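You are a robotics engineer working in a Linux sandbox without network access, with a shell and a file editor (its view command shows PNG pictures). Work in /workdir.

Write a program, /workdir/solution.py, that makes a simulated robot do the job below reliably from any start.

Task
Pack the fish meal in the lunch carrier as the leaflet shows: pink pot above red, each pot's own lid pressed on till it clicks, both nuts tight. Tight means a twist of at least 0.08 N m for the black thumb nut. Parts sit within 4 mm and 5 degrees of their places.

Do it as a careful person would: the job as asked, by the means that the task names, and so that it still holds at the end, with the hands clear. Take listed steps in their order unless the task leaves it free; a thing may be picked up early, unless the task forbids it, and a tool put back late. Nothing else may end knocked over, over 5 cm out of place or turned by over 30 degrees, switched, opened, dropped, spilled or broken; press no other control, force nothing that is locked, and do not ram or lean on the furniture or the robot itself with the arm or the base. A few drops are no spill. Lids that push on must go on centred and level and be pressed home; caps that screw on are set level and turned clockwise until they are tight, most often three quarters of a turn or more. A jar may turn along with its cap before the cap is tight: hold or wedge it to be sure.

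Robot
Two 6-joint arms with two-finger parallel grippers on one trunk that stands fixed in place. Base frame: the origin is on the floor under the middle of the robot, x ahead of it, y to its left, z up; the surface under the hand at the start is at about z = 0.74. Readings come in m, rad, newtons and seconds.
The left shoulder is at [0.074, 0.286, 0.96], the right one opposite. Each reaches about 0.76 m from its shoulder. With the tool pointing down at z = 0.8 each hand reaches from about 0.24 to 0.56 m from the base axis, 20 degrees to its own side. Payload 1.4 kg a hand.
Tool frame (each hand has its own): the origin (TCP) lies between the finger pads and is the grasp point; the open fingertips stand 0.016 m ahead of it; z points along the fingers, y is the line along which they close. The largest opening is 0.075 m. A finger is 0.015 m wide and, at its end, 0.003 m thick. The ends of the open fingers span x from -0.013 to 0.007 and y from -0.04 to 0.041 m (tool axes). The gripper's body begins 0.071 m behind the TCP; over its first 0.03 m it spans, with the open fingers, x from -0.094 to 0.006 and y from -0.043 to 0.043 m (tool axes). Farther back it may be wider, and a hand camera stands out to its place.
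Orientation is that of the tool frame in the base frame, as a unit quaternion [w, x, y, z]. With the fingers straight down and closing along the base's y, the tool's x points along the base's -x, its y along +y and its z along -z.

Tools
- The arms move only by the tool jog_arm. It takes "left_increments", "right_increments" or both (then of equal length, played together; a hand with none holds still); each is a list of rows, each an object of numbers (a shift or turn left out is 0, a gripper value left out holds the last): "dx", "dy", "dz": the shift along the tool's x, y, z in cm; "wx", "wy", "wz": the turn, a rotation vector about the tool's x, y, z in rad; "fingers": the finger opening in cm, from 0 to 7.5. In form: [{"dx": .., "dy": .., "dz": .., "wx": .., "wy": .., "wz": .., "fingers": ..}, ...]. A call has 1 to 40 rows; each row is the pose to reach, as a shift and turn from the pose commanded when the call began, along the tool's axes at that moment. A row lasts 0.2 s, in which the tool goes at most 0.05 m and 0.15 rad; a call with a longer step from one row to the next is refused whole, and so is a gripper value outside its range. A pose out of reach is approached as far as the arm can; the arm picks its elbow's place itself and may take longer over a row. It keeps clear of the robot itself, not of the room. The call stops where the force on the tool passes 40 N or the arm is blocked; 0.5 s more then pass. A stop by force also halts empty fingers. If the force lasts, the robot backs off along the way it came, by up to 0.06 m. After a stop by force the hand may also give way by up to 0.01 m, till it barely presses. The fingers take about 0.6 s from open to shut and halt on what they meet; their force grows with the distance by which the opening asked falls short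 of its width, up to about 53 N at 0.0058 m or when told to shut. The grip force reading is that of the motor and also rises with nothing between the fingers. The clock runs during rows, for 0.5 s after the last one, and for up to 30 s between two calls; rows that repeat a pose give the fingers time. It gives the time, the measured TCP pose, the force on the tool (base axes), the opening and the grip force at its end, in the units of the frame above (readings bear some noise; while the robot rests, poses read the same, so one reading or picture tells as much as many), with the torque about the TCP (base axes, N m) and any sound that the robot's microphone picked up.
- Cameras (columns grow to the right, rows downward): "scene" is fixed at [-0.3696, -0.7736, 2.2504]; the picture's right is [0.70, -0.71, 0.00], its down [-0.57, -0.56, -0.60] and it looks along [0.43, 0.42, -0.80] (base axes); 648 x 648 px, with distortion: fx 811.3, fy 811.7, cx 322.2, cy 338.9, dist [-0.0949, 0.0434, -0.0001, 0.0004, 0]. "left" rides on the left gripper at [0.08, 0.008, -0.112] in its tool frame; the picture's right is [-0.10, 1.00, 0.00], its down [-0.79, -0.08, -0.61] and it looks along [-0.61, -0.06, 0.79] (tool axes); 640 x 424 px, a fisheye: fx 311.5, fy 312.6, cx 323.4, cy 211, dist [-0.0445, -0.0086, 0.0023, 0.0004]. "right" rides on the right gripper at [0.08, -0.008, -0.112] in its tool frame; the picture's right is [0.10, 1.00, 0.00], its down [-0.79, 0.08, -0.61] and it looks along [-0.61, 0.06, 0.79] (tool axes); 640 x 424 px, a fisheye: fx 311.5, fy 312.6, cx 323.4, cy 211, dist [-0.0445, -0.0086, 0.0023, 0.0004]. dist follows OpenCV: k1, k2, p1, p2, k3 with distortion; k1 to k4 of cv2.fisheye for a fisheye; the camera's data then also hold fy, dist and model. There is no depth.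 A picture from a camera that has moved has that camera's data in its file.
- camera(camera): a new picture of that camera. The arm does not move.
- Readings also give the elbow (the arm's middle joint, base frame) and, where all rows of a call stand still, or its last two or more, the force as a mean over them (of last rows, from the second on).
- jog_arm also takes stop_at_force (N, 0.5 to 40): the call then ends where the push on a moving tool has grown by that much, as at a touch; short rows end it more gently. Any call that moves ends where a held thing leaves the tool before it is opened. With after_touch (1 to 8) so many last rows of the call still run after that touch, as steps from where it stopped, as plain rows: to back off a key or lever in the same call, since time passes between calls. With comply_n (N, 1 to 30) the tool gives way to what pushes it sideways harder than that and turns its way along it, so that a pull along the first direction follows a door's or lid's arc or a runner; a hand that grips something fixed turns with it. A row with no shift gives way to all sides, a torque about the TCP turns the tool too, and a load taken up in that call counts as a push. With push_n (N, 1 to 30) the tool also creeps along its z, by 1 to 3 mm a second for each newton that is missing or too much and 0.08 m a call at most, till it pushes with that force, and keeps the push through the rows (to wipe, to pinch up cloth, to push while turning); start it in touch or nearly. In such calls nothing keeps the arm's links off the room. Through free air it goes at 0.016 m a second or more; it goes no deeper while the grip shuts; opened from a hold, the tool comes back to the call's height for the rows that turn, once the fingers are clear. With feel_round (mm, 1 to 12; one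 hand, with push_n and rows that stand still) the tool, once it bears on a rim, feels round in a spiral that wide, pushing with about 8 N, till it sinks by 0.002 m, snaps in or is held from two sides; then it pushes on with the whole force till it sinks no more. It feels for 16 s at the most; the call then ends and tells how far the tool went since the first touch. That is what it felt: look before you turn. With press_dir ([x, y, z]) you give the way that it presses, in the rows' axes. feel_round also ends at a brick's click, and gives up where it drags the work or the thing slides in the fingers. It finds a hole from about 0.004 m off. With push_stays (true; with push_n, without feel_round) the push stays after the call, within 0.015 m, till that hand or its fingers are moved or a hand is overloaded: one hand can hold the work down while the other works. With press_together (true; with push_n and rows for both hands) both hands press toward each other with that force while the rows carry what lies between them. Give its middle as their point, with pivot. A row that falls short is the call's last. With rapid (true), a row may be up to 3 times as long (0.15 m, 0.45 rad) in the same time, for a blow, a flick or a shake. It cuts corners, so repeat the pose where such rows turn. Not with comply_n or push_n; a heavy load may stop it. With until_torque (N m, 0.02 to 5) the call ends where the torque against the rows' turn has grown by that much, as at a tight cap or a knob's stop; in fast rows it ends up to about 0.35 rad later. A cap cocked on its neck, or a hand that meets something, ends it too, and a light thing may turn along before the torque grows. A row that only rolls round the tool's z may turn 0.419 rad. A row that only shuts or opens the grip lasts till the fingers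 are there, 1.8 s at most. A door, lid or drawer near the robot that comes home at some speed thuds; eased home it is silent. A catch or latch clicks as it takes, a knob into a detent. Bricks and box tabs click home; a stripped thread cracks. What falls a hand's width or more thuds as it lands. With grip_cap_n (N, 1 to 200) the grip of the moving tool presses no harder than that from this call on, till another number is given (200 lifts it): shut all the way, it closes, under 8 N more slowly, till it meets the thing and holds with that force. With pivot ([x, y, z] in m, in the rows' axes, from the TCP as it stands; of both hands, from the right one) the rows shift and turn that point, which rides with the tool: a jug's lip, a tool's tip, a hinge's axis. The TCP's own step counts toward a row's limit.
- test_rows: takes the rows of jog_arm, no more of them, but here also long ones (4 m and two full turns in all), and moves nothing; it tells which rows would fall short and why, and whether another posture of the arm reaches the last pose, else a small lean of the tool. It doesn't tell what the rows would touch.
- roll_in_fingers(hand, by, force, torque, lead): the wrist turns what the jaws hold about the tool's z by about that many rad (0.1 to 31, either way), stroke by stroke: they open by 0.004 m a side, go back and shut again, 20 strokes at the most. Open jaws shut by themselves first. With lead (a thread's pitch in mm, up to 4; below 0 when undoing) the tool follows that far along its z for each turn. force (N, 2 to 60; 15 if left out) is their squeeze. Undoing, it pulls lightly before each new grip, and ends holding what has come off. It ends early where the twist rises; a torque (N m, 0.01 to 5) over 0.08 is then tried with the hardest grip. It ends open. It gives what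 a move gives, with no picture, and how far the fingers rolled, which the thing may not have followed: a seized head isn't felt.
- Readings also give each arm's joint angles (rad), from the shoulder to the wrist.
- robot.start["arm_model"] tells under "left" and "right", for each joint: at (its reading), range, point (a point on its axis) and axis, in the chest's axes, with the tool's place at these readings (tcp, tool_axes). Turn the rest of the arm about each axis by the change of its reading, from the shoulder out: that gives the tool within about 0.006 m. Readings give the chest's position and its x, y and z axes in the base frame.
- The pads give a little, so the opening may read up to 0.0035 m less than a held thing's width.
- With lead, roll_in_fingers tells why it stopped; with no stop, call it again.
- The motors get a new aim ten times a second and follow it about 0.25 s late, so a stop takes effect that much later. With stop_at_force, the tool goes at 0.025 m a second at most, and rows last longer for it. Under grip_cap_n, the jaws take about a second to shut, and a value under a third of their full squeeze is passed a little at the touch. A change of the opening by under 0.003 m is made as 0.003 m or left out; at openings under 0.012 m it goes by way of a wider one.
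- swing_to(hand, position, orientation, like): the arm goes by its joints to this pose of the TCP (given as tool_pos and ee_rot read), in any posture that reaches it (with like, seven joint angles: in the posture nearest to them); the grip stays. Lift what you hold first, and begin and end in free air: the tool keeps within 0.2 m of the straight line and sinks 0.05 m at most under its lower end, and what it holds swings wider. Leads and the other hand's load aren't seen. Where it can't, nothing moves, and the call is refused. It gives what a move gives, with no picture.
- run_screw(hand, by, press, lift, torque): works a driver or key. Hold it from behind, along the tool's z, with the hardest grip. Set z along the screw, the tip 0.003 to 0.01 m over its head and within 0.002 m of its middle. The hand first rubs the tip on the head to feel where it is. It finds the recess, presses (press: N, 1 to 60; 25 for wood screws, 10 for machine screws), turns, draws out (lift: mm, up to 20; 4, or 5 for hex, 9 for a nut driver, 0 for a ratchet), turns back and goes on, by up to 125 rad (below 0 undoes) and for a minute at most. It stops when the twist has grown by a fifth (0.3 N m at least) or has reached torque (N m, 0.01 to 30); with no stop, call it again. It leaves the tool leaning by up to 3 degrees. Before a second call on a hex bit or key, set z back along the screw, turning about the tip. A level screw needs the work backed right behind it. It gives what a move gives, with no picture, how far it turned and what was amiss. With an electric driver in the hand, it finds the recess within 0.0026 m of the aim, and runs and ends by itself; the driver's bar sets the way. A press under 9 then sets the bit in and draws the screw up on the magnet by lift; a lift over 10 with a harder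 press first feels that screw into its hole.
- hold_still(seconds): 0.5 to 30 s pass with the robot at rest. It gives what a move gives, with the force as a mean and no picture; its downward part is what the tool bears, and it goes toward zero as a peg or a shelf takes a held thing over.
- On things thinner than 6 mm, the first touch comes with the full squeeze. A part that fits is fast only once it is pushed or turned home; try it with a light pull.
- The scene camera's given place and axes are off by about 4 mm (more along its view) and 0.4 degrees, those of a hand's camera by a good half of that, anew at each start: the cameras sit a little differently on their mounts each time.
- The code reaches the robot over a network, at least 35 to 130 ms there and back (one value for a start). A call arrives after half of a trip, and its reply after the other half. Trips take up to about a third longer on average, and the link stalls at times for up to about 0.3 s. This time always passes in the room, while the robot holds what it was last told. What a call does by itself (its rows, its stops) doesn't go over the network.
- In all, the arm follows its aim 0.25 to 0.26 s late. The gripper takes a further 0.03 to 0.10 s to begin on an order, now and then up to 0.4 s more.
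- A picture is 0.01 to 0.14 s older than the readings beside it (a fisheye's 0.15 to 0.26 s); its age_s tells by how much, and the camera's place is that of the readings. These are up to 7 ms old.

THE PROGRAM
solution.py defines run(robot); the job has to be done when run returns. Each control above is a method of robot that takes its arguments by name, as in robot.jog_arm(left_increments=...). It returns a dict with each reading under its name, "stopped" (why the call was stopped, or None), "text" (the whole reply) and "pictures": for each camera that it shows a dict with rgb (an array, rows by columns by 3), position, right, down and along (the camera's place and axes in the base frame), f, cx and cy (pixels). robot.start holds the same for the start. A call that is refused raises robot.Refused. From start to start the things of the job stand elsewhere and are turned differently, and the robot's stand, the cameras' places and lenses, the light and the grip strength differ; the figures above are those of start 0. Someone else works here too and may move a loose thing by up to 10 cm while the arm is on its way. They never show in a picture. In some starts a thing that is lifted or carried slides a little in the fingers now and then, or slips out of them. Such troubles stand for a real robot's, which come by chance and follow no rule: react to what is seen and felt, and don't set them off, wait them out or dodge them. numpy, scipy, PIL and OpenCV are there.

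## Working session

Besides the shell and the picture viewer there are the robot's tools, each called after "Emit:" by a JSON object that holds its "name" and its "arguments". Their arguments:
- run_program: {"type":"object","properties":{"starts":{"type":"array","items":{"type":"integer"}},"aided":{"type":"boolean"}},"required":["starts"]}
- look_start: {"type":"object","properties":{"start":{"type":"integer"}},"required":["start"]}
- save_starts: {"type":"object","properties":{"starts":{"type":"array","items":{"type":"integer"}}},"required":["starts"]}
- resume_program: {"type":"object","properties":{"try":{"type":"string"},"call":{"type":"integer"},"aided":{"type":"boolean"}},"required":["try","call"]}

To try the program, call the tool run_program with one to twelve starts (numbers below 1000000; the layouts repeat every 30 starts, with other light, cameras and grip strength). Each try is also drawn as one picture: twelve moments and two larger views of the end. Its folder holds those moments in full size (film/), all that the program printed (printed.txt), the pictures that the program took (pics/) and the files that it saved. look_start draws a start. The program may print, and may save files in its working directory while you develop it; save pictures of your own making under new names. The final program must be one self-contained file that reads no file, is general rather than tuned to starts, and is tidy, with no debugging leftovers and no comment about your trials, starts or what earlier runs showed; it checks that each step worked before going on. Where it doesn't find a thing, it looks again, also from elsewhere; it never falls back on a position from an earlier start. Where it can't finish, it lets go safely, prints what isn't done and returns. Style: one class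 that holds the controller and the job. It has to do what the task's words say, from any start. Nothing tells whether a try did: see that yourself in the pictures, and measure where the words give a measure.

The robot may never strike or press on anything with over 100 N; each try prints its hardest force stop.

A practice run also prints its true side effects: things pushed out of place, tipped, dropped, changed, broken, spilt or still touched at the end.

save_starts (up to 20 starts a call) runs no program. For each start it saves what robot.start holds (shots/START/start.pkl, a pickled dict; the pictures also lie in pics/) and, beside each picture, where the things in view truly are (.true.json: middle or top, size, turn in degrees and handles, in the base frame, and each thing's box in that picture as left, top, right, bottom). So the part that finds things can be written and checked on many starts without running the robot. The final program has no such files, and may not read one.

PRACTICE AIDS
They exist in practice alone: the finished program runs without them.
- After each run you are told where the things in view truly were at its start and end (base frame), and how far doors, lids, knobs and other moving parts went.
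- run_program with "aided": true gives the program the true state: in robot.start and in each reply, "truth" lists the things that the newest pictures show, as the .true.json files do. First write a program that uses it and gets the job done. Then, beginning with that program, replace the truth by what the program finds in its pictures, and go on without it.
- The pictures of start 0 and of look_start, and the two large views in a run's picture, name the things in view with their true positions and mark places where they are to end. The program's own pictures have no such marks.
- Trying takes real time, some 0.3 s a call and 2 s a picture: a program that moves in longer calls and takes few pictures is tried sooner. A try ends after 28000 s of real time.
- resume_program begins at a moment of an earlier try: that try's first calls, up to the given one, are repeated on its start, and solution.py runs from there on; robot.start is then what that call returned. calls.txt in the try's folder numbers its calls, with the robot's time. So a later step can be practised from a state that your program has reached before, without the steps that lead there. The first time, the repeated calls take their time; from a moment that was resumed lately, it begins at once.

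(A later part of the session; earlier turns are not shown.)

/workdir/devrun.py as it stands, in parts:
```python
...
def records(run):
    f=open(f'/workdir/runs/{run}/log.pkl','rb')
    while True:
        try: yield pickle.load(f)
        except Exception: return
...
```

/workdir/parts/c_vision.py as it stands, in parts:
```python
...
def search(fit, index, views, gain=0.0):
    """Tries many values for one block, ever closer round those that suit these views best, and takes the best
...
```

```bash
cd /workdir; cat parts/c_vision.py
```

```text
# ---------------------------------------------------------------- pictures

def to_pixels(view, points):
    local = apply(inverse(view.pose), points)
    radius = np.hypot(local[..., 0], local[..., 1]) + 1e-12
    angle = np.minimum(np.arctan2(radius, local[..., 2]), 1.5)
    bent = angle * np.polyval([*view.dist[::-1], 1], angle ** 2)
    return local[..., :2] * (bent / radius)[..., None] * view.focal + view.centre


def to_rays(view, pixels):
    """Unit rays in the camera's axes."""
    flat = (pixels - view.centre) / view.focal
    angle = bent = np.linalg.norm(flat, axis=-1) + 1e-12
    for _ in range(8):
        angle = bent / np.polyval([*view.dist[::-1], 1], angle ** 2)
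    return np.c_[flat * (np.sin(angle) / bent)[:, None], np.cos(angle)]


def sample(image, pixels, method=cv2.INTER_LINEAR):
    return cv2.remap(image, pixels.astype(np.float32), None, method)


def edge_field(rgb):
    """Thin edges as vectors at twice their normal's angle, of length up to 1 whatever the contrast."""
    image = cv2.GaussianBlur(rgb.astype(np.float32), (0, 0), 0.8)
    dx, dy = cv2.Sobel(image, -1, 1, 0, scale=1 / 8), cv2.Sobel(image, -1, 0, 1, scale=1 / 8)
    field = np.dstack([(dx * dx - dy * dy).sum(2), (2 * dx * dy).sum(2)])
    slope = np.sqrt(np.linalg.norm(field, axis=2)) + 1e-3
    ridge = cv2.morphologyEx(slope, cv2.MORPH_TOPHAT, np.ones((5, 5))) ** 2
    return field * (ridge / slope ** 2 / (cv2.dilate(ridge, np.ones((3, 3))) + 16))[..., None]


def free_mask(view, hands):
    """Marks the pixels that neither the lens's rim nor one of the hands (pose, opening) covers."""
    mask = np.zeros(view.rgb.shape[:2], np.uint8)
    cv2.circle(mask, tuple(int(c) for c in view.centre), int(1.02 * view.focal[0]), 1, -1)
    mask[:3], mask[:, :3], mask[:, -3:], mask[335:] = 0, 0, 0, 0
    for tool, opening in hands:
        fingers = [finger_corners(opening, side) for side in (1, -1)]
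        lumps = [finger[i:i + 2].reshape(-1, 3) for finger in fingers for i in range(3)]
        if np.linalg.norm(apply(inverse(tool), view.pose[:3, 3])) > 0.17:
            lumps.append(np.array(list(product((-0.094, 0.1), (-0.045, 0.045), (-0.2, -0.09)))))
            lumps.append(np.array(list(product((-0.094, 0.006), (-0.045, 0.045), (-0.1, -0.055)))))
        for lump in lumps:
            hull = cv2.convexHull(to_pixels(view, apply(tool, lump)).astype(np.int32))
            cv2.fillConvexPoly(mask, hull, 0)
            cv2.polylines(mask, [hull], True, 0, 7)
    return mask


def curves_of(thing, view, spacing=4.0):
    """Yields the points and tangents of each edge of a thing, some pixels apart."""
    eye = view.pose[:3, 3]
    step = spacing * np.linalg.norm(thing.pose[:3, 3] - eye) / view.focal[0]

    def line(start, end):
        count = int(np.linalg.norm(end - start) / step) + 1
        return start + np.outer((np.arange(count) + 0.5) / count, end - start), np.tile(end - start, (count, 1))

    for row in drums_of([thing]):
        base, axis, (length, radius, bore, drawn) = row[:3], row[3:6], row[6:]
        if not drawn:
            continue
        across = np.cross(axis, eye - base)
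        distance = np.linalg.norm(across) + 1e-9
        across, toward = across / distance, np.cross(across, axis) / distance

        def ring(size, level):
            count = max(12, int(2 * np.pi * size / step))
            angles = np.arange(count)[:, None] * 2 * np.pi / count
            return (base + level * axis + size * (np.cos(angles) * toward + np.sin(angles) * across),
                    np.cos(angles) * across - np.sin(angles) * toward)

        if drawn == BEAD:
            points, tangents = ring((radius + bore) / 2, length / 2)
            normals = np.cross(tangents, eye - points)
            normals *= 0.52 * length / np.linalg.norm(normals, axis=1)[:, None]
            yield from ((points + normals, tangents), (points - normals, tangents))
            continue
        levels = (length, 0) if length > MM else (length,)
        yield from (ring(size, level) for level in levels for size in (radius, bore) if size)
        if distance > 1.2 * radius and length > MM:
            near = base + radius ** 2 / distance * toward
            side = radius * np.sqrt(1 - (radius / distance) ** 2) * across
            flanks = line(near + side, near + side + length * axis), line(near - side + length * axis, near - side)
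            yield tuple(np.concatenate(part) for part in zip(*flanks))
    for edge in thing.shape.edges:
        yield line(*apply(thing.pose, edge))


def outline(thing, view, drums):
    """The visible edge points of a thing: pixels, normals, and how the pixels follow a twist."""
    curves = list(curves_of(thing, view))
    points, tangents = (np.concatenate(part) for part in zip(*curves))
    curve = np.repeat(np.arange(len(curves)), [len(c[0]) for c in curves])
    pixels = to_pixels(view, points)
    seen = sample(view.mask, pixels[None], cv2.INTER_NEAREST)[0] > 0
    seen[seen] = ~hidden(points[seen], view.pose[:3, 3], drums)
    if seen.sum() < 8:
        return None
    points, pixels = points[seen], pixels[seen]
    slope = (to_pixels(view, points[:, None] + 1e-5 * np.eye(3)) - pixels[:, None]).transpose(0, 2, 1) / 1e-5
    along = np.einsum("nij,nj->ni", slope, tangents[seen])
    normals = along[:, ::-1] * (1, -1) / (np.linalg.norm(along, axis=1)[:, None] + 1e-12)
    return SimpleNamespace(thing=thing, view=view, pixels=pixels, normals=normals, curve=curve[seen],
                           motion=np.concatenate([slope, np.cross(points[:, None], slope)], axis=2))


def edge_match(line, field, twists=np.zeros((1, 6))):
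    """For each twist and each point of an outline, how well an edge of the picture lies on it."""
    moved = line.pixels + (twists @ line.motion.reshape(-1, 6).T).reshape(len(twists), -1, 2)
    x, y = line.normals.T
    found = sample(field, moved)
    return np.maximum(found[..., 0] * (x * x - y * y) + found[..., 1] * 2 * x * y, 0)


def edge_equations(line, reach):
    """Normal equations for the twist that lays an outline on the nearest edges within reach (pixels)."""
    steps = np.arange(-9, 10) * 0.5
    profile = line.pixels[:, None] + steps[:, None] * line.normals[:, None]
    sideways = line.normals[:, None, ::-1] * (1, -1)
    colours = sum(sample(line.view.smooth, profile + k * sideways, cv2.INTER_CUBIC) for k in (-1, 0, 1)) / 3
    slope = np.linalg.norm(colours[:, 2:] - colours[:, :-2], axis=2)
    before, peak, after = slope[:, :-2], slope[:, 1:-1], slope[:, 2:]
    offsets = steps[2:-2] + 0.25 * (after - before) / np.maximum(2 * peak - before - after, 1e-6)
    merit = ((peak >= before) & (peak >= after)) * peak ** 2 / (peak ** 2 + 30) / (1 + (offsets / reach) ** 2) ** 2
    best = np.arange(len(merit)), merit.argmax(1)
    counts = np.bincount(line.curve)
    weight = merit[best] / 0.35 ** 2 / np.sqrt(1 + counts[line.curve] / 5)
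    rows = np.c_[np.einsum("ni,nij->nj", line.normals, line.motion), np.eye(len(counts))[line.curve]]
    matrix = rows.T @ (rows * weight[:, None]) + np.diag([0] * 6 + [1 / 0.3 ** 2] * len(counts))
    vector = rows.T @ (weight * np.clip(offsets[best], -4, 4))
    # Each edge may look a little too wide or too narrow; these unknowns are eliminated.
    gain = matrix[:6, 6:] / np.diag(matrix)[6:]
    return matrix[:6, :6] - gain @ matrix[6:, :6], vector[:6] - gain @ vector[6:]


def new_fit(views, things, blocks, scenery=()):
    """Unknown small motions of things and cameras, in blocks: (spreads, [(thing or view, its twists)])."""
    ends = np.cumsum([len(sigma) for sigma, _ in blocks])
    fit = SimpleNamespace(views=views, things=things, scenery=list(scenery), values=np.zeros(ends[-1]),
                          spread=np.concatenate([sigma for sigma, _ in blocks]),
                          parts=[slice(end - len(sigma), end) for end, (sigma, _) in zip(ends, blocks)],
                          basis={id(node): np.zeros((6, ends[-1])) for node in views + things})
    for part, (_, members) in zip(fit.parts, blocks):
        for node, twists in members:
            fit.basis[id(node)][:, part] = twists
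    return fit


def relative(fit, a, b):
    return fit.basis[id(a)] - fit.basis[id(b)]


def outlines(fit, views, part=slice(None)):
    drums = drums_of(fit.things + fit.scenery)
    lines = (outline(t, v, drums) for t in fit.things for v in views if relative(fit, t, v)[:, part].any())
    return [line for line in lines if line]


def advance(fit, step):
    fit.values += step
    for node in fit.views + fit.things:
        node.pose = screw(fit.basis[id(node)] @ step) @ node.pose


def search(fit, index, views, gain=0.0):
    """Tries many values for one block, ever closer round those that suit these views best, and takes the best
    if it betters the match by some share. Most trials keep a few of the edges where they lie, so that they
    follow narrow valleys of the match."""
    part, random = fit.parts[index], np.random.default_rng(0)
    lines, sigma = outlines(fit, views, part), fit.spread[part]
    bases = [relative(fit, line.thing, line.view)[:, part] * sigma for line in lines]
    holds = [np.zeros((len(sigma), len(sigma)))]
    for line, basis in zip(lines, bases):
        rows = np.einsum("ni,nij->nj", line.normals, line.motion) @ basis
        holds += [rows[line.curve == c].T @ rows[line.curve == c] / 5 for c in np.unique(line.curve)]
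    elite, holds = np.zeros((1, len(sigma))), np.array(holds)

    def noise(scale):
        kept = random.integers(len(holds), size=random.integers(4))
        stiffness = np.eye(len(sigma)) / scale ** 2 + holds[kept].sum(0)
        return random.normal(size=(25, len(sigma))) @ np.linalg.inv(np.linalg.cholesky(stiffness))

    def scores(trials, blur):
        total = -0.35 * ((trials + fit.values[part] / sigma) ** 2).sum(1)
        for line, basis in zip(lines, bases):
            weight = (1 + blur) / np.sqrt(1 + np.bincount(line.curve)[line.curve] / 20)
            total += edge_match(line, line.view.edges[blur], trials @ basis.T) @ weight
        return total

    for count, scale, blur in ((60, 1, 1), (40, 1, 1), (30, 0.4, 1), (30, 0.4, 0), (20, 0.1, 0)):
        steps = np.concatenate([noise(scale) for _ in range(count)])
        trials = np.r_[elite, elite[random.integers(len(elite), size=len(steps))] + steps]
        elite = trials[np.argsort(-scores(trials, blur))[:20]]
    before, after = scores(np.array([0 * sigma, elite[0]]), 0)
    if after > before + gain * abs(before):
        step = np.zeros(len(fit.spread))
        step[part] = elite[0] * sigma
        advance(fit, step)


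def polish(fit, reach, extra=()):
    """One Gauss-Newton step; extra holds further equations (node, node, matrix, vector)."""
    matrix, vector = np.diag(fit.spread ** -2), -fit.values / fit.spread ** 2
    terms = [(line.thing, line.view, *edge_equations(line, reach)) for line in outlines(fit, fit.views)]
    for a, b, local_matrix, local_vector in terms + list(extra):
        basis = relative(fit, a, b)
        matrix += basis.T @ local_matrix @ basis
        vector += basis.T @ local_vector
    advance(fit, np.linalg.solve(matrix, vector))


SEEN = 0.24


def support(group, views, things):
    """The share of some things' outlines that the views bear out."""
    drums = drums_of(things)
    lines = [line for line in (outline(thing, view, drums) for thing in group for view in views) if line]
    return sum(edge_match(line, line.view.edges[0]).sum() for line in lines) / (
        sum(len(line.pixels) for line in lines) + 10)


def spread(across, height, tilt, yaw):
    """The spread of a pose, from mm and degrees."""
    return np.array([across * MM, across * MM, height * MM, tilt * DEG, tilt * DEG, yaw * DEG])


def block(sigma, *nodes):
    """Unknowns that move some things or a view as one body."""
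    centre = nodes[0].pose[:3, 3] + (nodes[0].shape.height / 2 * UP if hasattr(nodes[0], "shape") else 0)
    return sigma, [(node, about(centre)) for node in nodes]


def new_view(picture, pose, hands):
    view = SimpleNamespace(rgb=picture["rgb"], pose=pose, focal=np.array([picture["f"], picture["fy"]]),
                           centre=np.array([picture["cx"], picture["cy"]]), dist=np.array(picture["dist"][:4]))
    field = edge_field(view.rgb)
    view.edges = field, cv2.GaussianBlur(field, (0, 0), 1.5)
    view.smooth = cv2.GaussianBlur(view.rgb.astype(np.float32), (0, 0), 0.5)
    view.mask = free_mask(view, hands)
    return view
```

```bash
cd /workdir; cat parts/d_find.py; cat devrun.py; cat lv.sh t33.py
```

```text
# ---------------------------------------------------------------- calibrating and finding

def mount_from_fingers(hand, pictures, opening):
    """Where the camera sits on the tool, from where it sees the open fingers."""
    lightest = np.percentile([p["rgb"] for p in pictures], 75, axis=0).astype(np.uint8)
    view = new_view({**pictures[0], "rgb": lightest}, camera_mount(hand), [])
    paths = [(np.array(FINGER_OUTLINE) * MM + (0, opening / 2, 0)) * (1, side, 1) for side in (1, -1)]
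    fingers = SimpleNamespace(pose=np.eye(4), shape=shape([], (0, 0), 0, 0))
    fingers.shape.edges = [pair for path in paths for pair in zip(path, path[1:])]
    fit = new_fit([view], [fingers], [(spread(2.5, 2.5, 0.1, 0.1), [(view, np.eye(6))])])
    search(fit, 0, [view])
    for reach in (1.5, 1.0, 0.7):
        polish(fit, reach)
    return view.pose


def matched_rays(views):
    """For each two views, the rays to the features that both show."""
    sift, features = cv2.SIFT_create(1200, contrastThreshold=0.012, enable_precise_upscale=True), []
    for view in views:
        mask = cv2.erode(view.mask, np.ones((9, 9)))
        mask[290:] = 0
        points, marks = sift.detectAndCompute(cv2.cvtColor(view.rgb, cv2.COLOR_RGB2GRAY), mask)
        if len(points) > 2:
            rays = to_rays(view, np.array([p.pt for p in points]))
            features.append((view, rays, np.sqrt(marks / marks.sum(1, keepdims=True))))
    pairs = []
    for (a, rays_a, marks_a), (b, rays_b, marks_b) in combinations(features, 2):
        unlike = 1 - marks_a @ marks_b.T
        best, (first, second) = unlike.argmin(1), np.sort(unlike, axis=1)[:, :2].T
        good = (unlike.argmin(0)[best] == np.arange(len(best))) & (first < 0.55 * second)
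        pairs.append((a, b, rays_a[good], rays_b[best[good]]))
    return pairs


def epipolar_equations(a, b, rays_a, rays_b, tolerance):
    """Normal equations for the twist of view a against view b that makes their rays meet."""
    u, v = rays_a @ a.pose[:3, :3].T, rays_b @ b.pose[:3, :3].T
    base = a.pose[:3, 3] - b.pose[:3, 3]
    normal = np.cross(u, v)
    scale = np.sqrt((np.cross(base, u) ** 2 + np.cross(base, v) ** 2).sum(1)) + 1e-9
    miss = normal @ base / scale
    normal = normal - np.outer(normal @ base, base) / (base @ base)
    rows = np.c_[normal, np.cross(a.pose[:3, 3], normal) + np.cross(u, np.cross(v, base))] / scale[:, None]
    weight = 1 / (2 * tolerance * (1 + (miss / tolerance) ** 2)) ** 2
    return a, b, rows.T @ (rows * weight[:, None]), -rows.T @ (weight * miss)


CELL = 1.5 * MM


def seen_from_above(views, box, level):
    """The views' mean edges and mean colours on a level plane; rows run along y, columns along x."""
    x, y = np.meshgrid(*[low + CELL * np.arange(4 * int((high - low) / CELL / 4)) for low, high in (box[:2], box[2:])])
    coarse = cv2.resize(np.dstack([x, y, np.full_like(x, level)]), None, fx=0.25, fy=0.25)
    total, edges, colours = 1e-9, 0, 0
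    for view in views:
        pixels = cv2.resize(to_pixels(view, coarse).astype(np.float32), x.shape[::-1])
        weight = sample(view.mask, pixels, cv2.INTER_NEAREST)[..., None] / np.float32(
            ((x - view.pose[0, 3]) ** 2 + (y - view.pose[1, 3]) ** 2 + 0.05)[..., None])
        flat = sample(view.rgb, pixels)
        total, edges, colours = total + weight, edges + weight * edge_field(flat), colours + weight * flat
    return np.float32(edges / (total + 3)), np.uint8(colours / total)


def rim_template(kind, yaw):
    """The edge field of a part's plainest rim."""
    form = SHAPES[kind]
    x, y = np.meshgrid(*[np.arange(-58, 59) * CELL] * 2)
    if kind == "handle":
        along, across = x * np.cos(yaw) + y * np.sin(yaw), y * np.cos(yaw) - x * np.sin(yaw)
        sides, ends = np.abs(across) - form.radius, np.abs(along) - 0.083
        miss, angle = np.maximum(sides, ends), yaw + np.pi / 2 * (sides > ends)
    else:
        miss, angle = np.hypot(x, y) - form.radius, np.arctan2(y, x)
    weight = np.exp(-0.5 * (miss / (1.7 * MM)) ** 2)
    return np.float32(np.dstack([np.cos(2 * angle), np.sin(2 * angle)]) * (weight / weight.sum())[..., None])


def colour_of(thing, views, things):
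    """Names the colour of a thing's top."""
    ring = np.exp(1j * np.arange(12) * np.pi / 6) * 0.6 * min(thing.shape.radius, 0.025)
    points = apply(thing.pose, np.c_[ring.real, ring.imag, np.full(12, thing.shape.level)])
    colours, drums = [np.empty((0, 3))], drums_of(things)
    for view in views:
        pixels = to_pixels(view, points)[None]
        seen = sample(view.mask, pixels, cv2.INTER_NEAREST)[0] > 0
        colours.append(sample(view.smooth, pixels)[0, seen & ~hidden(points, view.pose[:3, 3], drums)])
    colours = np.concatenate(colours)
    if not len(colours):
        return None
    hue, saturation, value = cv2.cvtColor(np.float32([[np.median(colours, axis=0) / 255]]), cv2.COLOR_RGB2HSV)[0, 0]
    if value < 0.4 and saturation < 0.3:
        return "black"
    return min((abs(saturation * np.exp(1j * (hue - h) * DEG) - s), name) for name, h, s in TINTS)[1]


def refine(things, views, scenery, sigma):
    """Moves some things as one body to where the views show them."""
    fit = new_fit(views, things, [block(sigma, *things)], scenery)
    search(fit, 0, views)
    for reach in (1.5, 1.0):
        polish(fit, reach)


def candidates(kind, views, box, foot):
    """The likeliest poses of a part that stands at some height inside a box (x, x, y, y)."""
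    box = np.add(box, (-0.07, 0.07, -0.07, 0.07))
    edges = seen_from_above(views, box, foot + SHAPES[kind].level)[0]
    best, yaws = np.full(edges.shape[:2], -np.inf, np.float32), np.zeros(edges.shape[:2])
    for yaw in np.arange(0, 180 if kind == "handle" else 1, 3) * DEG:
        template = rim_template(kind, yaw)
        votes = sum(cv2.filter2D(edges[..., i], -1, template[..., i]) for i in (0, 1))
        yaws[votes > best], best = yaw, np.maximum(best, votes)
    peaks = sorted(np.argwhere(best == cv2.dilate(best, np.ones((15, 15)))), key=lambda peak: -best[tuple(peak)])
    return [upright((box[0] + column * CELL, box[2] + row * CELL, foot), yaws[row, column])
            for row, column in peaks[:60]]


def turn_to_fit(thing, views):
    """Turns a frame or tier so that its rods or ears lie on the pictures' edges."""
    drums = thing.shape.drums
    ears = SimpleNamespace(shape=shape(drums[np.abs(drums[:, 0]) > 0.05], (0, 0), 0, 0))
    scores = {}
    for yaw in np.arange(0, 180, 2) * DEG:
        ears.pose = thing.pose = upright(thing.pose[:3, 3], yaw)
        lines = [outline(ears, view, drums_of([thing])) for view in views]
        scores[yaw] = sum(edge_match(line, line.view.edges[1]).sum() for line in lines if line)
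    thing.pose = upright(thing.pose[:3, 3], max(scores, key=scores.get))


def nearest_views(views, pose, count):
    """The views that show a place best."""
    def distance(view):
        shown = sample(view.mask, to_pixels(view, pose[None, None, :3, 3]), cv2.INTER_NEAREST)[0, 0]
        return np.linalg.norm(view.pose[:3, 3] - pose[:3, 3]) + (not shown)
    return sorted(views, key=distance)[:count]


def missing(things):
    """The parts (kind, colour) that are not among these things."""
    return list((Counter(PARTS) - Counter((thing.kind, thing.colour) for thing in things)).elements())


def detect(wanted, views, box, known):
    """Finds the wanted parts (kind, colour) inside a box, clear of the known things."""
    wanted, chosen = list(wanted), []
    for kinds in (("frame", "rice tier", "cup tier", "cover", "handle"), ("pot", "lid"), ("nut",)):
        found, around = [], known + chosen
        for kind in sorted(set(kinds) & {kind for kind, _ in wanted}):
            poses = candidates(kind, views, box, TABLE if kind == "frame" else TRAY)
            things = [new_thing(kind, pose) for pose in poses]
            things = [t for t in things if all(room_between(t, other) > -0.012 for other in around)]
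            for thing in things[:4 + 2 * sum(k == kind for k, _ in wanted)]:
                near = nearest_views(views, thing.pose, 5)
                refine([thing], near, around, spread(2, 2.5, 0.3, 1.5))
                if kind in ("frame", "rice tier", "cup tier"):
                    turn_to_fit(thing, near)
                    refine([thing], near, around, spread(1, 1, 0.3, 1.5))
                colour = colour_of(thing, near, around)
                if kind in ("pot", "lid", "nut"):
                    thing = new_thing(kind, thing.pose, colour)
                elif "tier" in kind:
                    thing = new_thing("rice tier" if colour in FISH else "cup tier", thing.pose)
                found.append((support([thing], near, around + [thing]), thing))
        for score, thing in sorted(found, key=lambda entry: -entry[0]):
            clear = all(room_between(thing, other) > -0.005 for other in known + chosen)
            if score > SEEN and clear and (thing.kind, thing.colour) in wanted:
                wanted.remove((thing.kind, thing.colour))
                chosen.append(thing)
    return chosen


def find_trays(views):
    """The corners of the two trays: rectangles that are greener just inside than just outside."""
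    box = (0.1, 0.86, -0.66, 0.66)
    colours = np.log(seen_from_above(views, box, TRAY + 0.005)[1] + np.float32(8))
    green = colours[..., 1] - colours[..., 0]
    green = np.clip(green - np.median(green), 0, 0.3)
    x, y = np.meshgrid(*[np.arange(-140, 141) * CELL] * 2)
    best, yaws, trays = np.zeros_like(green), np.zeros_like(green), []
    for yaw in np.arange(-15, 16) * DEG:
        outside = np.maximum(np.abs(x * np.cos(yaw) + y * np.sin(yaw)) - TRAY_SIZE[0] / 2,
                             np.abs(y * np.cos(yaw) - x * np.sin(yaw)) - TRAY_SIZE[1] / 2)
        template = np.float32(-np.sign(outside) * (np.abs(outside) < 0.01))
        votes = cv2.filter2D(green, -1, template, borderType=cv2.BORDER_CONSTANT)
        yaws[votes > best], best = yaw, np.maximum(best, votes)
    for _ in range(2):
        row, column = np.unravel_index(best.argmax(), best.shape)
        middle = box[0] + column * CELL, box[2] + row * CELL
        trays.append(cv2.boxPoints((middle, TRAY_SIZE, yaws[row, column] / DEG)))
        best[max(row - 230, 0):row + 230] = 0
    return trays


def depth_in(trays, pose):
    """How far inside a tray's edge a place is; below 0 beside the trays."""
    return max((cv2.pointPolygonTest(tray, tuple(pose[:2, 3]), True) for tray in trays), default=-1.0)


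def rims_of(trays):
    """The trays' rims as lying cylinders."""
    rows = [np.empty((0, 10))]
    for tray in trays:
        corners = tray + 0.025 * (tray.mean(0) - tray)
        for start, run in zip(corners, np.roll(corners, -1, 0) - corners):
            length = np.linalg.norm(run)
            rows.append([[*start, TRAY + 0.003, *run / length, 0, length, 0.004, 0, False]])
    return np.concatenate(rows)


def camera_pose(arm, q):
    return placed(arm, q) @ screw(arm.fix[9:]) @ arm.mount


def calibrate(arms, views, things, pairs, tolerances):
    """Settles each arm's errors (joint angles, foot, camera mount) so that all its views agree."""
    blocks = []
    for arm in arms:
        members = []
        for view in views:
            if view.arm is arm:
                tool, twists = forward(arm.hand, view.q + arm.fix[:6])
                mount = about(tool[:3, 3]) @ np.kron(np.eye(2), tool[:3, :3])
                members.append((view, np.c_[twists, np.eye(6)[:, :3], mount]))
        blocks.append((np.r_[JOINT_ERROR, 0.01, 0.01, 0.005, spread(0.5, 0.5, 0.25, 0.25)], members))
    blocks += [(JOINT_PLAY, [(view, forward(view.arm.hand, view.q)[1])]) for view in views]
    blocks += [block(spread(5, 1.5, 0.3, 3), thing) for thing in things]
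    fit = new_fit(views, things, blocks)
    known = np.concatenate([arm.fix for arm in arms] + [view.play for view in views])
    fit.values[:len(known)] = known
    for tolerance in tolerances:
        polish(fit, 1.5, [epipolar_equations(*pair, tolerance) for pair in pairs])
        for arm, part in zip(arms, fit.parts):
            arm.fix = fit.values[part].copy()
        for view, part in zip(views, fit.parts[len(arms):]):
            view.play = fit.values[part].copy()
            view.pose = camera_pose(view.arm, view.q + view.play)


def locate(views, group, target, held, tool, scenery):
    """Settles a group of things and a held one in the first view's frame; a second view sees them from aside."""
    own, aside = views[:1], views[1:]
    blocks = [block(spread(0.6, 0.6, 0.3, 0.5) if t.seat else spread(2.5, 1.5, 2 if t.shape.round else 0.5, 2), t)
              for t in group]
    whole, stages = len(blocks), []
    if group:
        blocks.append(block(spread(3, 2, 0.4, 2 if group[0].seat else 0.5), *group))
        stages.append((whole, aside or own))
    if aside:
        blocks.append(block(spread(3, 2.5, 0.6, 0.6), *group, *aside))
        stages.append((whole + 1, own))
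    if held:
        slip = (2.5, 0.7, 2.5, 0.7, 2.5, 0.7) if held.shape.round else (3, 1, 3, 2.5, 2, 3)
        stages.append((len(blocks), own))
        blocks.append((np.multiply(slip, np.repeat([MM, DEG], 3)),
                       [(held, about(apply(tool, PAD)) @ np.kron(np.eye(2), tool[:3, :3]))]))
    if aside:
        stages += [(index, views) for index, _ in stages]
    if target and not target.seat:
        stages.append((group.index(target), views))
    fit = new_fit(views, group + [held] * bool(held), blocks, scenery)
    for index, judges in stages:
        search(fit, index, judges, 0.2 if held and index == len(blocks) - 1 else 0)
    for reach in (1.5, 1.0, 0.7, 0.7):
        polish(fit, reach)
"""dev wrapper: logs, checkpoints, resume"""
import sys,os,time,pickle,shutil,resource,traceback
import packer as P
from packer import *
cv2.setNumThreads(1)
np.set_printoptions(precision=1,suppress=True,linewidth=200)
KIND={'carrier frame':'frame','rice tier':'rice tier','cup tier':'cup tier','round carrier cover':'cover','carrier handle':'handle','black thumb nut':'black nut'}
class Halt(Exception): pass
class Dev(LunchPacker):
    SKIP=('fails','robot','troubles','f','log','shots','replay','stop_at','t0')
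    def __init__(s,robot,stop_at=None,resume=None):
        super().__init__(robot); shutil.copy(P.__file__,'packer_used.py')
        s.f=open('live.txt','w'); s.log=open('log.pkl','wb'); s.n=0; s.t=0; s.npic=0; s.results=[]; s.replay=0; s.stop_at=stop_at; s.t0=time.time(); s.truth={}; s.shots=[]; s.last={}
        P.print=s.say
        if resume:
            s.__dict__.update(resume); s.replay=len(s.results); s.npic=0; s.undone=[f"{c} {k}" if c else k for k,c in PARTS]; s.note(robot.start)
            for t in s.things: t.shape=SHAPES[t.kind]
        s.k=0
    def say(s,*a):
        m=f'[{s.n} {s.t:.0f}s] '+' '.join(map(str,a)); s.f.write(m+'\n'); s.f.flush()
        if not m.split('] ',1)[1].startswith((' ','STEP')): print(m)
        if 'Trying again' in m:
            s.fails+=1
            if s.fails>=s.maxfails: raise Halt
    fails=0; maxfails=7
    def state(s): return pickle.dumps({k:v for k,v in s.__dict__.items() if k not in s.SKIP})
    def rec(s,kind,**k): pickle.dump(dict(kind=kind,n=s.n,t=s.t,**k),s.log); s.log.flush()
    def call(s,control,**k):
        if os.path.exists('/workdir/tmp/stop') or os.path.exists('stop'): raise Halt
        try: r=super().call(control,**k)
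        except s.robot.Refused as e:
            s.say('REFUSED',control,e); raise
        s.n+=1; s.t=r.get('t',s.t)
        if 'left_tool_pos' in r: s.last={a:b for a,b in r.items() if a not in('pictures','truth','text')}
        extra=[l for l in r['text'].split('\n') if l and not l.startswith(('t:','left_','right_','chest','left joints','right joints','taken'))]
        if control=='camera': s.truth=r.get('truth',[]); s.npic+=1; extra=[]
        if (r.get('stopped') or extra) and not(control=='test_rows' and 'every row is' in r['text']): s.say(' *',control,r.get('stopped'),str(extra)[:260])
        s.rec('call',control=control,args={a:(b if not a.endswith('increments') else (len(b),b[-1])) for a,b in k.items()},reply=s.last,extra=extra,
              arms={h:(a.q,a.sent,a.aim,a.trim,a.load[0],a.width) for h,a in s.arms.items()})
        return r
    def shoot(s,arm):
        r=super().shoot(arm); s.shots.append((arm.hand,s.npic,{k:v for k,v in r[0].items() if k!='rgb'},r[1],r[2],s.truth)); s.rec('shot',shot=s.shots[-1]); return r
    def true(s,thing,T):
        c=[t for t in T if KIND.get(t['name'],t['name']).replace('dip ','') in(thing.name,thing.kind)]
        return min(c,key=lambda t:np.linalg.norm(np.array(t['centre'])-thing.pose[:3,3])) if c else None
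    def look(s,arm,target=None):
        st=s.state(); s.shots=[]; t0=time.time(); ti=target and s.things.index(target)
        if target and target.seat: s.restack()
        b=target and target.pose.copy(); g=arm.held and arm.grasp.copy()
        r=super().look(arm,target); m=f'  look {arm.hand[0]} #{s.shots[0][1]} {target.name if target else "-"} sup {r:.2f}'
        if target: m+=f' moved {(target.pose-b)[:3,3]*1e3} {wrap(yaw_of(target.pose)-yaw_of(b))/DEG:.1f} z {target.pose[2,3]*1e3:.1f} tilt {tilt_of(target.pose)/DEG:.1f}'
        if arm.held:
            m+=f' | held {support([arm.held],s.lastviews,s.things):.2f} {(arm.grasp-g)[:3,3]*1e3} {rotvec(arm.grasp@inverse(g))/DEG} tilt {tilt_of(arm.held.pose)/DEG:.1f}'
            if s.seat: m+=f' miss {(arm.held.pose-seat_pose(s.seat))[:3,3]*1e3} side {side_miss(arm.held,s.seat)*1e3:.1f}'
        T=[t for sh in s.shots for t in sh[5]]
        if T and target:
            a=s.true(target,T); h=arm.held and s.true(arm.held,T); mid=lambda t:apply(t.pose,[0,0,t.shape.height/2])
            if a: m+=f' || T {(mid(target)-a["centre"])*1e3} tilt {a["tilt"]}'
            if a and h: m+=f' rel {(mid(arm.held)-h["centre"]-mid(target)+a["centre"])*1e3} htilt {h["tilt"]}'
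        s.say(m,f'({time.time()-t0:.0f}s)'); s.rec('look',state=st,hand=arm.hand,target=ti,shots=s.shots,after=s.state(),support=r); s.lastviews=None; return r
    seat=None; lastviews=None; SKIP=SKIP+('lastviews',)
    def view(s,arm,shot=None):
        v=super().view(arm,shot)
        if shot is None: s.lastviews=(s.lastviews or [])+[v]
        return v
    def insert(s,arm,seat):
        s.seat=seat
        try: super().insert(arm,seat)
        finally: s.seat=None
    def plan(s,arm,thing,seats,obs):
        p=super().plan(arm,thing,seats,obs); hd=lambda T:np.arctan2(-T[0,1],T[1,1])/DEG
        s.say(' plan',thing.name,arm.hand,np.round(thing.pose[:2,3]*1e3),'' if seats[0].base else 'FETCH',p and 'cost %.1f pitch %.0f hd %.0f -> %.0f'%(p.cost,np.arcsin(p.pose[2,0])/-DEG,hd(p.pose),hd(p.end))); return p
    def home_in(s,arm,pose,*a):
        n=s.n; r=super().home_in(arm,pose,*a); s.say(f'  home {s.n-n} calls {(s.tool(arm)-pose)[:3,3]*1e3} {rotvec(s.tool(arm)@inverse(pose))/DEG} trim {arm.trim*1e3}'); return r
    def steer(s,arm,goal,step):
        n=s.n; r=super().steer(arm,goal,step); s.say(f'  steer {s.n-n} calls {r} {(s.tool(arm)-goal)[:3,3]*1e3} {rotvec(s.tool(arm)@inverse(goal))/DEG} F {np.array(s.last[arm.hand+"_ft_force"])}'); return r
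    def set_fingers(s,arm,o,squeeze=200):
        super().set_fingers(arm,o,squeeze)
        if o==0: s.say(f'  grip {arm.width*1e3:.1f} force {s.last[arm.hand+"_grasp_force"]}')
    def persist(s,step,*a):
        s.k+=1
        if s.k<=s.replay: return s.results[s.k-1]
        name=step.__name__+' '+' '.join(str(getattr(x,'name',x)) for x in a[:2] if x)
        s.say(f'STEP {s.k} {name} real {time.time()-s.t0:.0f}'); s.rec('step',k=s.k,state=s.state(),name=name)
        if s.stop_at and s.k>=s.stop_at: raise Halt
        r=super().persist(step,*a); s.results.append(r)
        if s.k==1: s.say(' fix',{h:np.r_[x.fix[:6]/DEG,x.fix[6:9]*1e3] for h,x in s.arms.items()},'things',len(s.things))
        return r
def auto(robot,runs):
    for run in runs:
        last=None
        for r in records(run):
            if r['kind']=='call': last=r
            if r['kind']=='step' and last and abs(last['t']-robot.start['t'])<.3 and np.linalg.norm(np.subtract(last['reply']['right_tool_pos']+last['reply']['left_tool_pos'],list(robot.start['right_tool_pos'])+list(robot.start['left_tool_pos'])))<.002:
                print('resume',run,r['k'],r['name']); return pickle.loads(r['state'])
    raise SystemExit('no checkpoint at t=%s'%robot.start['t'])
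def steps(run): print(run,[(r['k'],r['n'],round(r['t']),r['name']) for r in records(run) if r['kind']=='step'])
def main(robot,cls=Dev,**k):
    d=cls(robot,**k)
    try: d.work()
    except Halt: d.say('HALT')
    except Exception: d.say('CRASH',traceback.format_exc())
    d.rec('step',k=99,state=d.state(),name='end')
    d.say(f'real {time.time()-d.t0:.0f} cpu {time.process_time():.0f} mem {resource.getrusage(0).ru_maxrss//1024}')
def records(run):
    f=open(f'/workdir/runs/{run}/log.pkl','rb')
    while True:
        try: yield pickle.load(f)
        except Exception: return
def checkpoint(run,k):
    r=[r for r in records(run) if r['kind']=='step' and r['k']==k][0]; return pickle.loads(r['state'])
# lv.sh run from to : compact live log
awk -v a=$2 -v b=$3 '{n=substr($1,2)+0} n>=a&&n<=b' runs/$1/live.txt | sed -E 's/ \([0-9]+s\)$//; s/ trim .*//; s/ [0-9]+s\]/]/; s/ +/ /g; s/\[ /[/g' | grep -E "${4:-.}"
"""truth track of things near the frame"""
from rp import *
import sys,re
run,a,b,pat=sys.argv[1],int(sys.argv[2]),int(sys.argv[3]),sys.argv[4]; last=None
for k,r in looks(run).items():
    if a<=k<=b:
        T={}
        for sh in r['shots']:
            for t in sh[5]: T[t['name'],tuple(t['centre'])]=t
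        F=[t for t in T.values() if t['name']=='carrier frame']
        if not F: continue
        f=np.array(F[0]['centre'])*(1,1,0); S=sorted([t for t in T.values() if re.search(pat,t['name']) and np.linalg.norm((t['centre']-f)[:2])<.1],key=lambda t:t['centre'][2])
        m='F%s '%np.round(f[:2]*1e3).astype(int)+' '.join('%s%s/%d'%(t['name'][:3],np.round((t['centre']-f)*1e3).astype(int),t['tilt']) for t in S)
        m=re.sub(r' +',' ',m).replace('[ ','[')
        if m!=last: print(k,r['n'],m)
        last=m
```

```bash
cd /workdir; cat rp.py t29.py; sh lv.sh 022_start5 1080 1420 'STEP|plan|look|Trying|While|\*|grip' | cut -c1-220
```

```text
"""offline replay of logged looks"""
import glob,devrun
from dv import *
from devrun import records
import functools
@functools.lru_cache(8)
def looks(run): return {r['shots'][0][1]:r for r in records(run) if r['kind']=='look'}
@functools.lru_cache(8)
def files(run): return [f for f in sorted(glob.glob(f'runs/{run}/pics/*.png'),key=lambda f:int(f.split('/')[-1].split('_')[0])) ][-sum(r['kind']=='call' and r['control']=='camera' for r in records(run)):]
class Off(LunchPacker):
    def __init__(s,run,k,after=False):
        s.r=r=looks(run)[k]; s.__dict__.update(pickle.loads(r['after' if after else 'state'])); s.run=run; s.views=[]
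        for t in s.things: t.shape=SHAPES[t.kind]
        s.arm=s.arms[r['hand']]; s.target=None if r['target'] is None else s.things[r['target']]; s.T=[t for sh in r['shots'] for t in sh[5]]
    def shoot(s,arm):
        h,n,pic,q,hands,T=[x for x in s.r['shots'] if x[0]==arm.hand][0]
        return {**pic,'rgb':cv2.imread(files(s.run)[n-1])[...,::-1].copy()},q,hands
    def view(s,arm,shot=None):
        v=super().view(arm,shot); s.views.append(v); return v
    def go(s): s.sup=s.look(s.arm,s.target); return s
def crop(v,things,centre,half,s=3,raw=False):
    u=to_pixels(v,np.array(centre)[None])[0]; h=half*v.focal[0]/np.linalg.norm(centre-v.pose[:3,3]); s=s or 330/h
    im=overlay(v,things,None if not raw else [],s) if not raw else cv2.resize((255*(v.rgb[...,::-1]/255)**.8).astype(np.uint8),None,fx=s,fy=s,interpolation=cv2.INTER_CUBIC)
    return cv2.getRectSubPix(im,(int(2*h*s),int(2*h*s)),(float(int(u[0]*s)),float(int(u[1]*s))))
def row(ims):
    H=max(i.shape[0] for i in ims); return np.concatenate([np.pad(i,((0,H-i.shape[0]),(0,2),(0,0))) for i in ims],1)
def col(ims):
    W=max(i.shape[1] for i in ims); return np.concatenate([np.pad(i,((0,2),(0,W-i.shape[1]),(0,0))) for i in ims],0)
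def show(*ims): cv2.imwrite('tmp/v.png',col(ims))
def plane(v,pose,z,xr,yr,s=5000,grid=.01,gam=.8,thing=None):
    X,Y=np.meshgrid(np.arange(*xr,1/s),np.arange(*yr,1/s)); uv=to_pixels(v,apply(pose,np.dstack([X,Y,0*X+z])))
    im=sample(v.rgb[...,::-1].copy(),uv,cv2.INTER_CUBIC); im=(255*(im/255)**gam).astype(np.uint8)
    for x in np.arange(np.ceil(xr[0]/grid),xr[1]/grid)*grid:
        u=int(round((x-xr[0])*s)); im[::8,u:u+1]=(0,255,255); cv2.putText(im,'%d'%round(x*1e3),(u+1,im.shape[0]-3),0,0.35,(0,255,255))
    for y in np.arange(np.ceil(yr[0]/grid),yr[1]/grid)*grid:
        u=int(round((y-yr[0])*s)); im[u:u+1,::8]=(0,255,255); cv2.putText(im,'%d'%round(y*1e3),(1,u-2),0,0.35,(0,255,255))
    return im
from rp import *
import sys
R=[]
half=float(sys.argv[1])
for a in sys.argv[2:]:
    run,k=a.split(':'); run=run.replace('s','_start'); o=Off(run,int(k)).go(); c=(o.arm.held or o.target); T=o.stack+[t for t in (o.arm.held,o.target) if t and t not in o.stack]; m=apply(c.pose,[0,0,c.shape.height/2])
    R.append(row([cv2.resize(crop(v,T,m,half,0,raw),(420,420),interpolation=cv2.INTER_AREA) for v in o.views for raw in(True,False)])); print(a,'%.2f'%o.sup,'tilt %.1f'%(tilt_of(c.pose)/DEG))
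show(*R)
[1084] look r #256 frame sup 0.34 moved [0.9 -2.7 -0.5] -0.4 z 742.2 tilt 0.5 | held 0.33 [-0.2 -0.2 0.4] [0.6 -0.1 0.3] tilt 0.5 miss [-1.1 2. 32. ] side 2.4 || T [-6.1 -4.8 2.7] tilt 0 rel [0.4 1.3 -1. ] htilt 0
[1090] look r #258 frame sup 0.35 moved [1.5 0.4 -0.7] -0.2 z 741.5 tilt 0.1 | held 0.33 [0.2 0.1 -0.2] [-0.2 -0.1 -0.1] tilt 0.7 miss [-0.8 -0.3 27.2] side 0.9 || T [-5.1 -4.8 2. ] tilt 0 rel [-0.5 0.8 -0.8] htilt 1
[1094] look r #260 frame sup 0.36 moved [-0.8 0.6 0.4] 0.0 z 741.9 tilt 0.1 | held 0.32 [0.1 -0. -0. ] [0.1 0.1 0. ] tilt 0.3 miss [0.6 -0.1 22.9] side 0.6 || T [-6. -4.4 2.4] tilt 0 rel [-0.3 -0.2 -0.1] htilt 1
[1110] look r #262 frame sup 0.32 moved [-1. 1. 0.2] 0.1 z 742.1 tilt 0.5 | held 0.31 [0.1 0.2 -0.4] [-0.1 0.1 -0. ] tilt 0.7 miss [1.5 0.3 3.4] side 1.6 || T [-6.9 -4. 2.6] tilt 0 rel [0.4 0.4 -0.6] htilt 0
[1118] look r #264 handle sup 0.30 moved [-1. 0.6 -6.5] 0.6 z 906.7 tilt 1.3 || T [-6.1 -3.1 0.2] tilt 0
[1118] STEP 20 fit_part nut black real 2311
[1119] plan black nut right [213. -287.] cost 6.7 pitch -15 hd 80 -> 163
[1120] plan black nut right [213. -287.] FETCH cost 4.3 pitch -9 hd 80 -> 10
[1121] plan black nut right [213. -287.] FETCH cost 4.3 pitch -9 hd 80 -> 10
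[1124] look r #266 black nut sup 0.30 moved [-3.4 -1.3 2.7] -0.0 z 748.6 tilt 6.0 || T [-14.4 -3.3 4. ] tilt 7
[1127] look r #267 black nut sup 0.26 moved [-0.7 1. -1. ] 0.0 z 747.6 tilt 8.4 || T [-14.8 -2.5 3. ] tilt 7
[1138] look r #268 black nut sup 0.17 moved [0.3 -0.6 0.9] 0.0 z 748.5 tilt 8.5 || T [-14.5 -3.1 3.9] tilt 7
[1139] grip 25.5 force 15.9
[1141] look r #269 - sup 0.17 | held 0.17 [0.3 0.7 0.7] [0.1 1.4 0. ] tilt 8.4
[1141] Trying again: the black nut is not in the fingers as it should be
[1144] look r #270 - sup 0.18 | held 0.18 [-0.6 1.3 -0.4] [0.2 -1. 0. ] tilt 1.5
[1159] look r #271 black nut sup 0.22 moved [0.9 0.4 0.4] -0.0 z 748.1 tilt 2.2 || T [-12.9 -2.7 3.6] tilt 7
[1159] While freeing the right hand: the black nut is not where it was
[1181] * test_rows None ["right hand would fall short: row 17, 18, 19 (row 17: the arm would meet the robot's body; short by 0.005 m and 0.0 rad; another posture of the arm reaches the last pose)"]
[1182] * test_rows None ["right hand would fall short: row 17, 18, 19, 20 (row 17: the arm would meet the robot's body; short by 0.007 m and 0.0 rad; another posture of the arm reaches the last pose)"]
[1183] plan black nut right [213. -287.] cost 7.9 pitch -9 hd -70 -> -57
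[1184] * test_rows None ["right hand would fall short: row 17, 18, 19 (row 17: the arm would meet the robot's body; short by 0.005 m and 0.0 rad; another posture of the arm reaches the last pose)"]
[1185] * test_rows None ["right hand would fall short: row 17, 18, 19, 20 (row 17: the arm would meet the robot's body; short by 0.007 m and 0.0 rad; another posture of the arm reaches the last pose)"]
[1186] plan black nut right [213. -287.] FETCH cost 5.1 pitch -9 hd -70 -> 10
[1187] * test_rows None ["right hand would fall short: row 17, 18, 19 (row 17: the arm would meet the robot's body; short by 0.005 m and 0.0 rad; another posture of the arm reaches the last pose)"]
[1188] * test_rows None ["right hand would fall short: row 17, 18, 19, 20 (row 17: the arm would meet the robot's body; short by 0.007 m and 0.0 rad; another posture of the arm reaches the last pose)"]
[1189] plan black nut right [213. -287.] FETCH cost 5.1 pitch -9 hd -70 -> 10
[1192] look r #280 black nut sup 0.32 moved [-1.7 0.4 -1.2] -0.0 z 743.7 tilt 0.9 || T [-12.5 -2.2 -0.8] tilt 7
[1195] look r #281 black nut sup 0.33 moved [-0.2 -0.7 -2.1] 0.0 z 741.6 tilt 1.5 || T [-12.6 -2.9 -2.9] tilt 7
[1204] look r #282 black nut sup 0.27 moved [0.3 -0. 1.6] -0.0 z 743.2 tilt 2.3 || T [-12.2 -2.9 -1.3] tilt 7
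[1205] grip 25.1 force 16.5
[1207] look r #283 - sup 0.27 | held 0.27 [-1.5 -0.6 0.9] [-1.8 -1.2 -0.2] tilt 0.4
[1209] look r #284 - sup 0.42 | held 0.42 [-2.4 -0.3 -1. ] [-0.6 -2.4 -0.1] tilt 3.4
[1223] look r #285 black nut sup 0.45 moved [0.7 2.6 -0.5] -0.0 z 743.5 tilt 2.5 || T [-12.2 -2.4 -0. ] tilt 0
[1224] plan black nut right [211. -360.] cost 4.9 pitch -15 hd -70 -> 163
[1225] plan black nut right [211. -360.] FETCH cost 2.6 pitch -15 hd -70 -> -10
[1226] plan black nut right [211. -360.] FETCH cost 2.6 pitch -15 hd -70 -> -10
[1229] look r #286 black nut sup 0.04 moved [0.5 -1.3 1.2] -0.0 z 744.9 tilt 5.3 || T [-47. -6.6 -0.6] tilt 90
[1229] Trying again: the black nut is not where it was
[1273] plan black nut right [322. -248.] cost 1.6 pitch 15 hd 10 -> 93
[1276] look r #303 black nut sup 0.44 moved [-0.1 -1. -0.3] 0.0 z 742.9 tilt 1.7 || T [-11.3 -3.7 -0.6] tilt 0
[1278] look r #304 black nut sup 0.44 moved [-0.4 -0.1 0.4] 0.0 z 743.3 tilt 1.3 || T [-11.8 -3.6 -0.2] tilt 0
[1284] look r #305 black nut sup 0.36 moved [-0.6 0.6 1.3] -0.0 z 744.7 tilt 1.1 || T [-12.4 -3.1 1.2] tilt 0
[1285] grip 25.1 force 16.5
[1287] look r #306 - sup 0.44 | held 0.44 [-0.8 -0.6 1.5] [0. -0.9 0. ] tilt 0.6
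[1290] look r #307 frame sup 0.33 moved [-4.5 2.7 4. ] 0.2 z 742.1 tilt 0.8 | held 0.46 [0.3 -0.1 -0.5] [-0. 0.3 -0. ] tilt 0.9 miss [0.1 -3.2 21.2] side 3.2 || T [-8.8 -1.2 2.6] tilt 0 rel [0.8 0.6 0.1] htilt 2
[1297] look r #309 frame sup 0.34 moved [1.9 0.1 -0.3] -0.1 z 741.8 tilt 0.7 | held 0.48 [0.6 -0.1 -0.7] [0.1 1. -0. ] tilt 1.1 miss [-0.7 -0.5 22.1] side 0.9 || T [-7.1 -1. 2.3] tilt 0 rel [0.8 -1.5 -0.1] htilt 1
[1301] look r #311 frame sup 0.35 moved [-1.6 -1.7 -1. ] 0.4 z 740.7 tilt 1.3 | held 0.45 [0.3 0. -0.4] [-0.1 -0.1 0. ] tilt 0.2 miss [-0.4 2.4 16.2] side 2.4 || T [-7.4 -3. 1.2] tilt 0 rel [2.1 -0.4 1.8] htilt 1
[1307] look r #313 frame sup 0.34 moved [0.2 0.9 -0.3] 0.5 z 740.5 tilt 1.7 | held 0.47 [-0.3 -0. 0.3] [0.1 -0.2 -0. ] tilt 0.3 miss [0. 1.4 12. ] side 1.4 || T [-7.2 -2.9 0.9] tilt 0 rel [1.2 0.3 2.1] htilt 1
[1311] look r #315 frame sup 0.34 moved [0.4 -1.1 -0.3] -0.3 z 740.2 tilt 1.4 | held 0.47 [0.6 -0.1 -0.8] [0. 0.6 -0. ] tilt 0.6 miss [-0.4 -1.4 14.2] side 1.5 || T [-7.1 -3.5 0.7] tilt 0 rel [1.7 -0.6 1.8] htilt 0
[1315] look r #317 frame sup 0.33 moved [0.8 -1.2 0.2] -0.8 z 740.4 tilt 0.3 | held 0.47 [-1. 0.1 1.4] [-0.1 -0.4 0. ] tilt 0.1 miss [0.5 -1.9 13.4] side 1.9 || T [-7.4 -3.1 0.9] tilt 0 rel [1.2 0.2 1.6] htilt 1
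[1320] look r #319 frame sup 0.33 moved [-1.2 1.2 1. ] 0.4 z 741.4 tilt 0.9 | held 0.47 [-0.1 -0. 0.1] [0. -0.4 -0. ] tilt 0.6 miss [0.2 0.9 11.4] side 0.9 || T [-7.9 -2.9 1.9] tilt 0 rel [1.2 1.5 0.5] htilt 1
[1331] look r #321 frame sup 0.35 moved [-0.5 -4.3 -3.8] 0.3 z 737.7 tilt 1.6 | held 0.44 [-2. 0.2 2.8] [-0.1 -0.6 0. ] tilt 0.8 miss [-2.6 3.7 0.9] side 4.5 || T [-7.3 -4.8 -1.8] tilt 0 rel [0.2 5.4 1.3] htilt 0
[1340] look r #323 black nut sup 0.49 moved [-0. -1.5 1.7] 0.1 z 919.0 tilt 1.2 || T [-6.9 -1.1 1.5] tilt 0
[1340] STEP 21 tighten_nut black nut real 2728
[1382] look l #341 black nut sup 0.32 moved [-1.2 -2.7 1.4] 0.3 z 918.9 tilt 0.8 || T [-8.7 -4. 1.4] tilt 0
[1398] look l #343 black nut sup 0.33 moved [2.2 2.2 -0.9] -0.1 z 918.7 tilt 0.6 || T [-7.9 -4.4 1.2] tilt 0
[1400] grip 25.3 force 14.7
[1406] grip 25.3 force 14.6
[1412] grip 25.1 force 14.5
[1419] look l #345 black nut sup 0.33 moved [1.5 0.7 -0.2] 0.3 z 918.2 tilt 1.1 || T [-8.2 -4.9 1.7] tilt 0
```

```bash
cd /workdir; cat > t39.py <<'E'
"""truth track of any things by regex over all shots"""
from rp import *
import sys,re
run,a,b,pat=sys.argv[1],int(sys.argv[2]),int(sys.argv[3]),sys.argv[4]; last={}
for r in records(run):
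    if r['kind']=='shot' and a<=r['n']<=b:
        out=[]
        for t in r['shot'][5]:
            if re.search(pat,t['name']):
                key=(t['name'],tuple(np.round(np.array(t['centre'])*1e3).astype(int)),t.get('tilt'),t.get('turn'))
                if key not in last: last[key]=1; out.append('%s %s t%s y%s'%(key[0][-10:],list(map(int,key[1])),key[2],key[3]))
        if out: print(r['n'],'#%d'%r['shot'][1],'; '.join(out))
E
python3 - <<'E'
from rp import *
for r in records('022_start5'):
    if r['kind']=='shot' and r['shot'][5]: print(r['shot'][5][0]); break
E
python3 t39.py 022_start5 0 1300 'nut|tray|mat' | cut -c1-250; python3 t29.py 0.06 022s5:267 022s5:269 022s5:282 022s5:286
```

```text
{'name': 'carrier frame', 'centre': [0.418, -0.028, 0.833], 'size': [0.164, 0.126, 0.187], 'yaw': 169.0, 'tilt': 0, 'foot_top_z': [0.74, 0.927]}
8 #1  thumb nut [225, -285, 752] t7 yNone;  thumb nut [225, -356, 752] t8 yNone
1141 #269  thumb nut [222, -284, 770] t1 yNone
1144 #270  thumb nut [223, -283, 773] t7 yNone
1159 #271  thumb nut [224, -284, 752] t7 yNone
1207 #283  thumb nut [224, -284, 770] t0 yNone;  thumb nut [227, -355, 768] t11 yNone
1209 #284  thumb nut [337, -246, 779] t11 yNone;  thumb nut [259, -355, 753] t90 yNone
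1223 #285  thumb nut [333, -245, 751] t0 yNone
1287 #306  thumb nut [331, -246, 768] t0 yNone
1289 #307  thumb nut [307, 50, 947] t2 yNone
1296 #309  thumb nut [306, 55, 948] t1 yNone
1300 #311  thumb nut [306, 56, 941] t1 yNone
022s5:267 0.26 tilt 8.4
022s5:269 0.17 tilt 8.4
022s5:282 0.27 tilt 2.3
022s5:286 0.04 tilt 5.3
```

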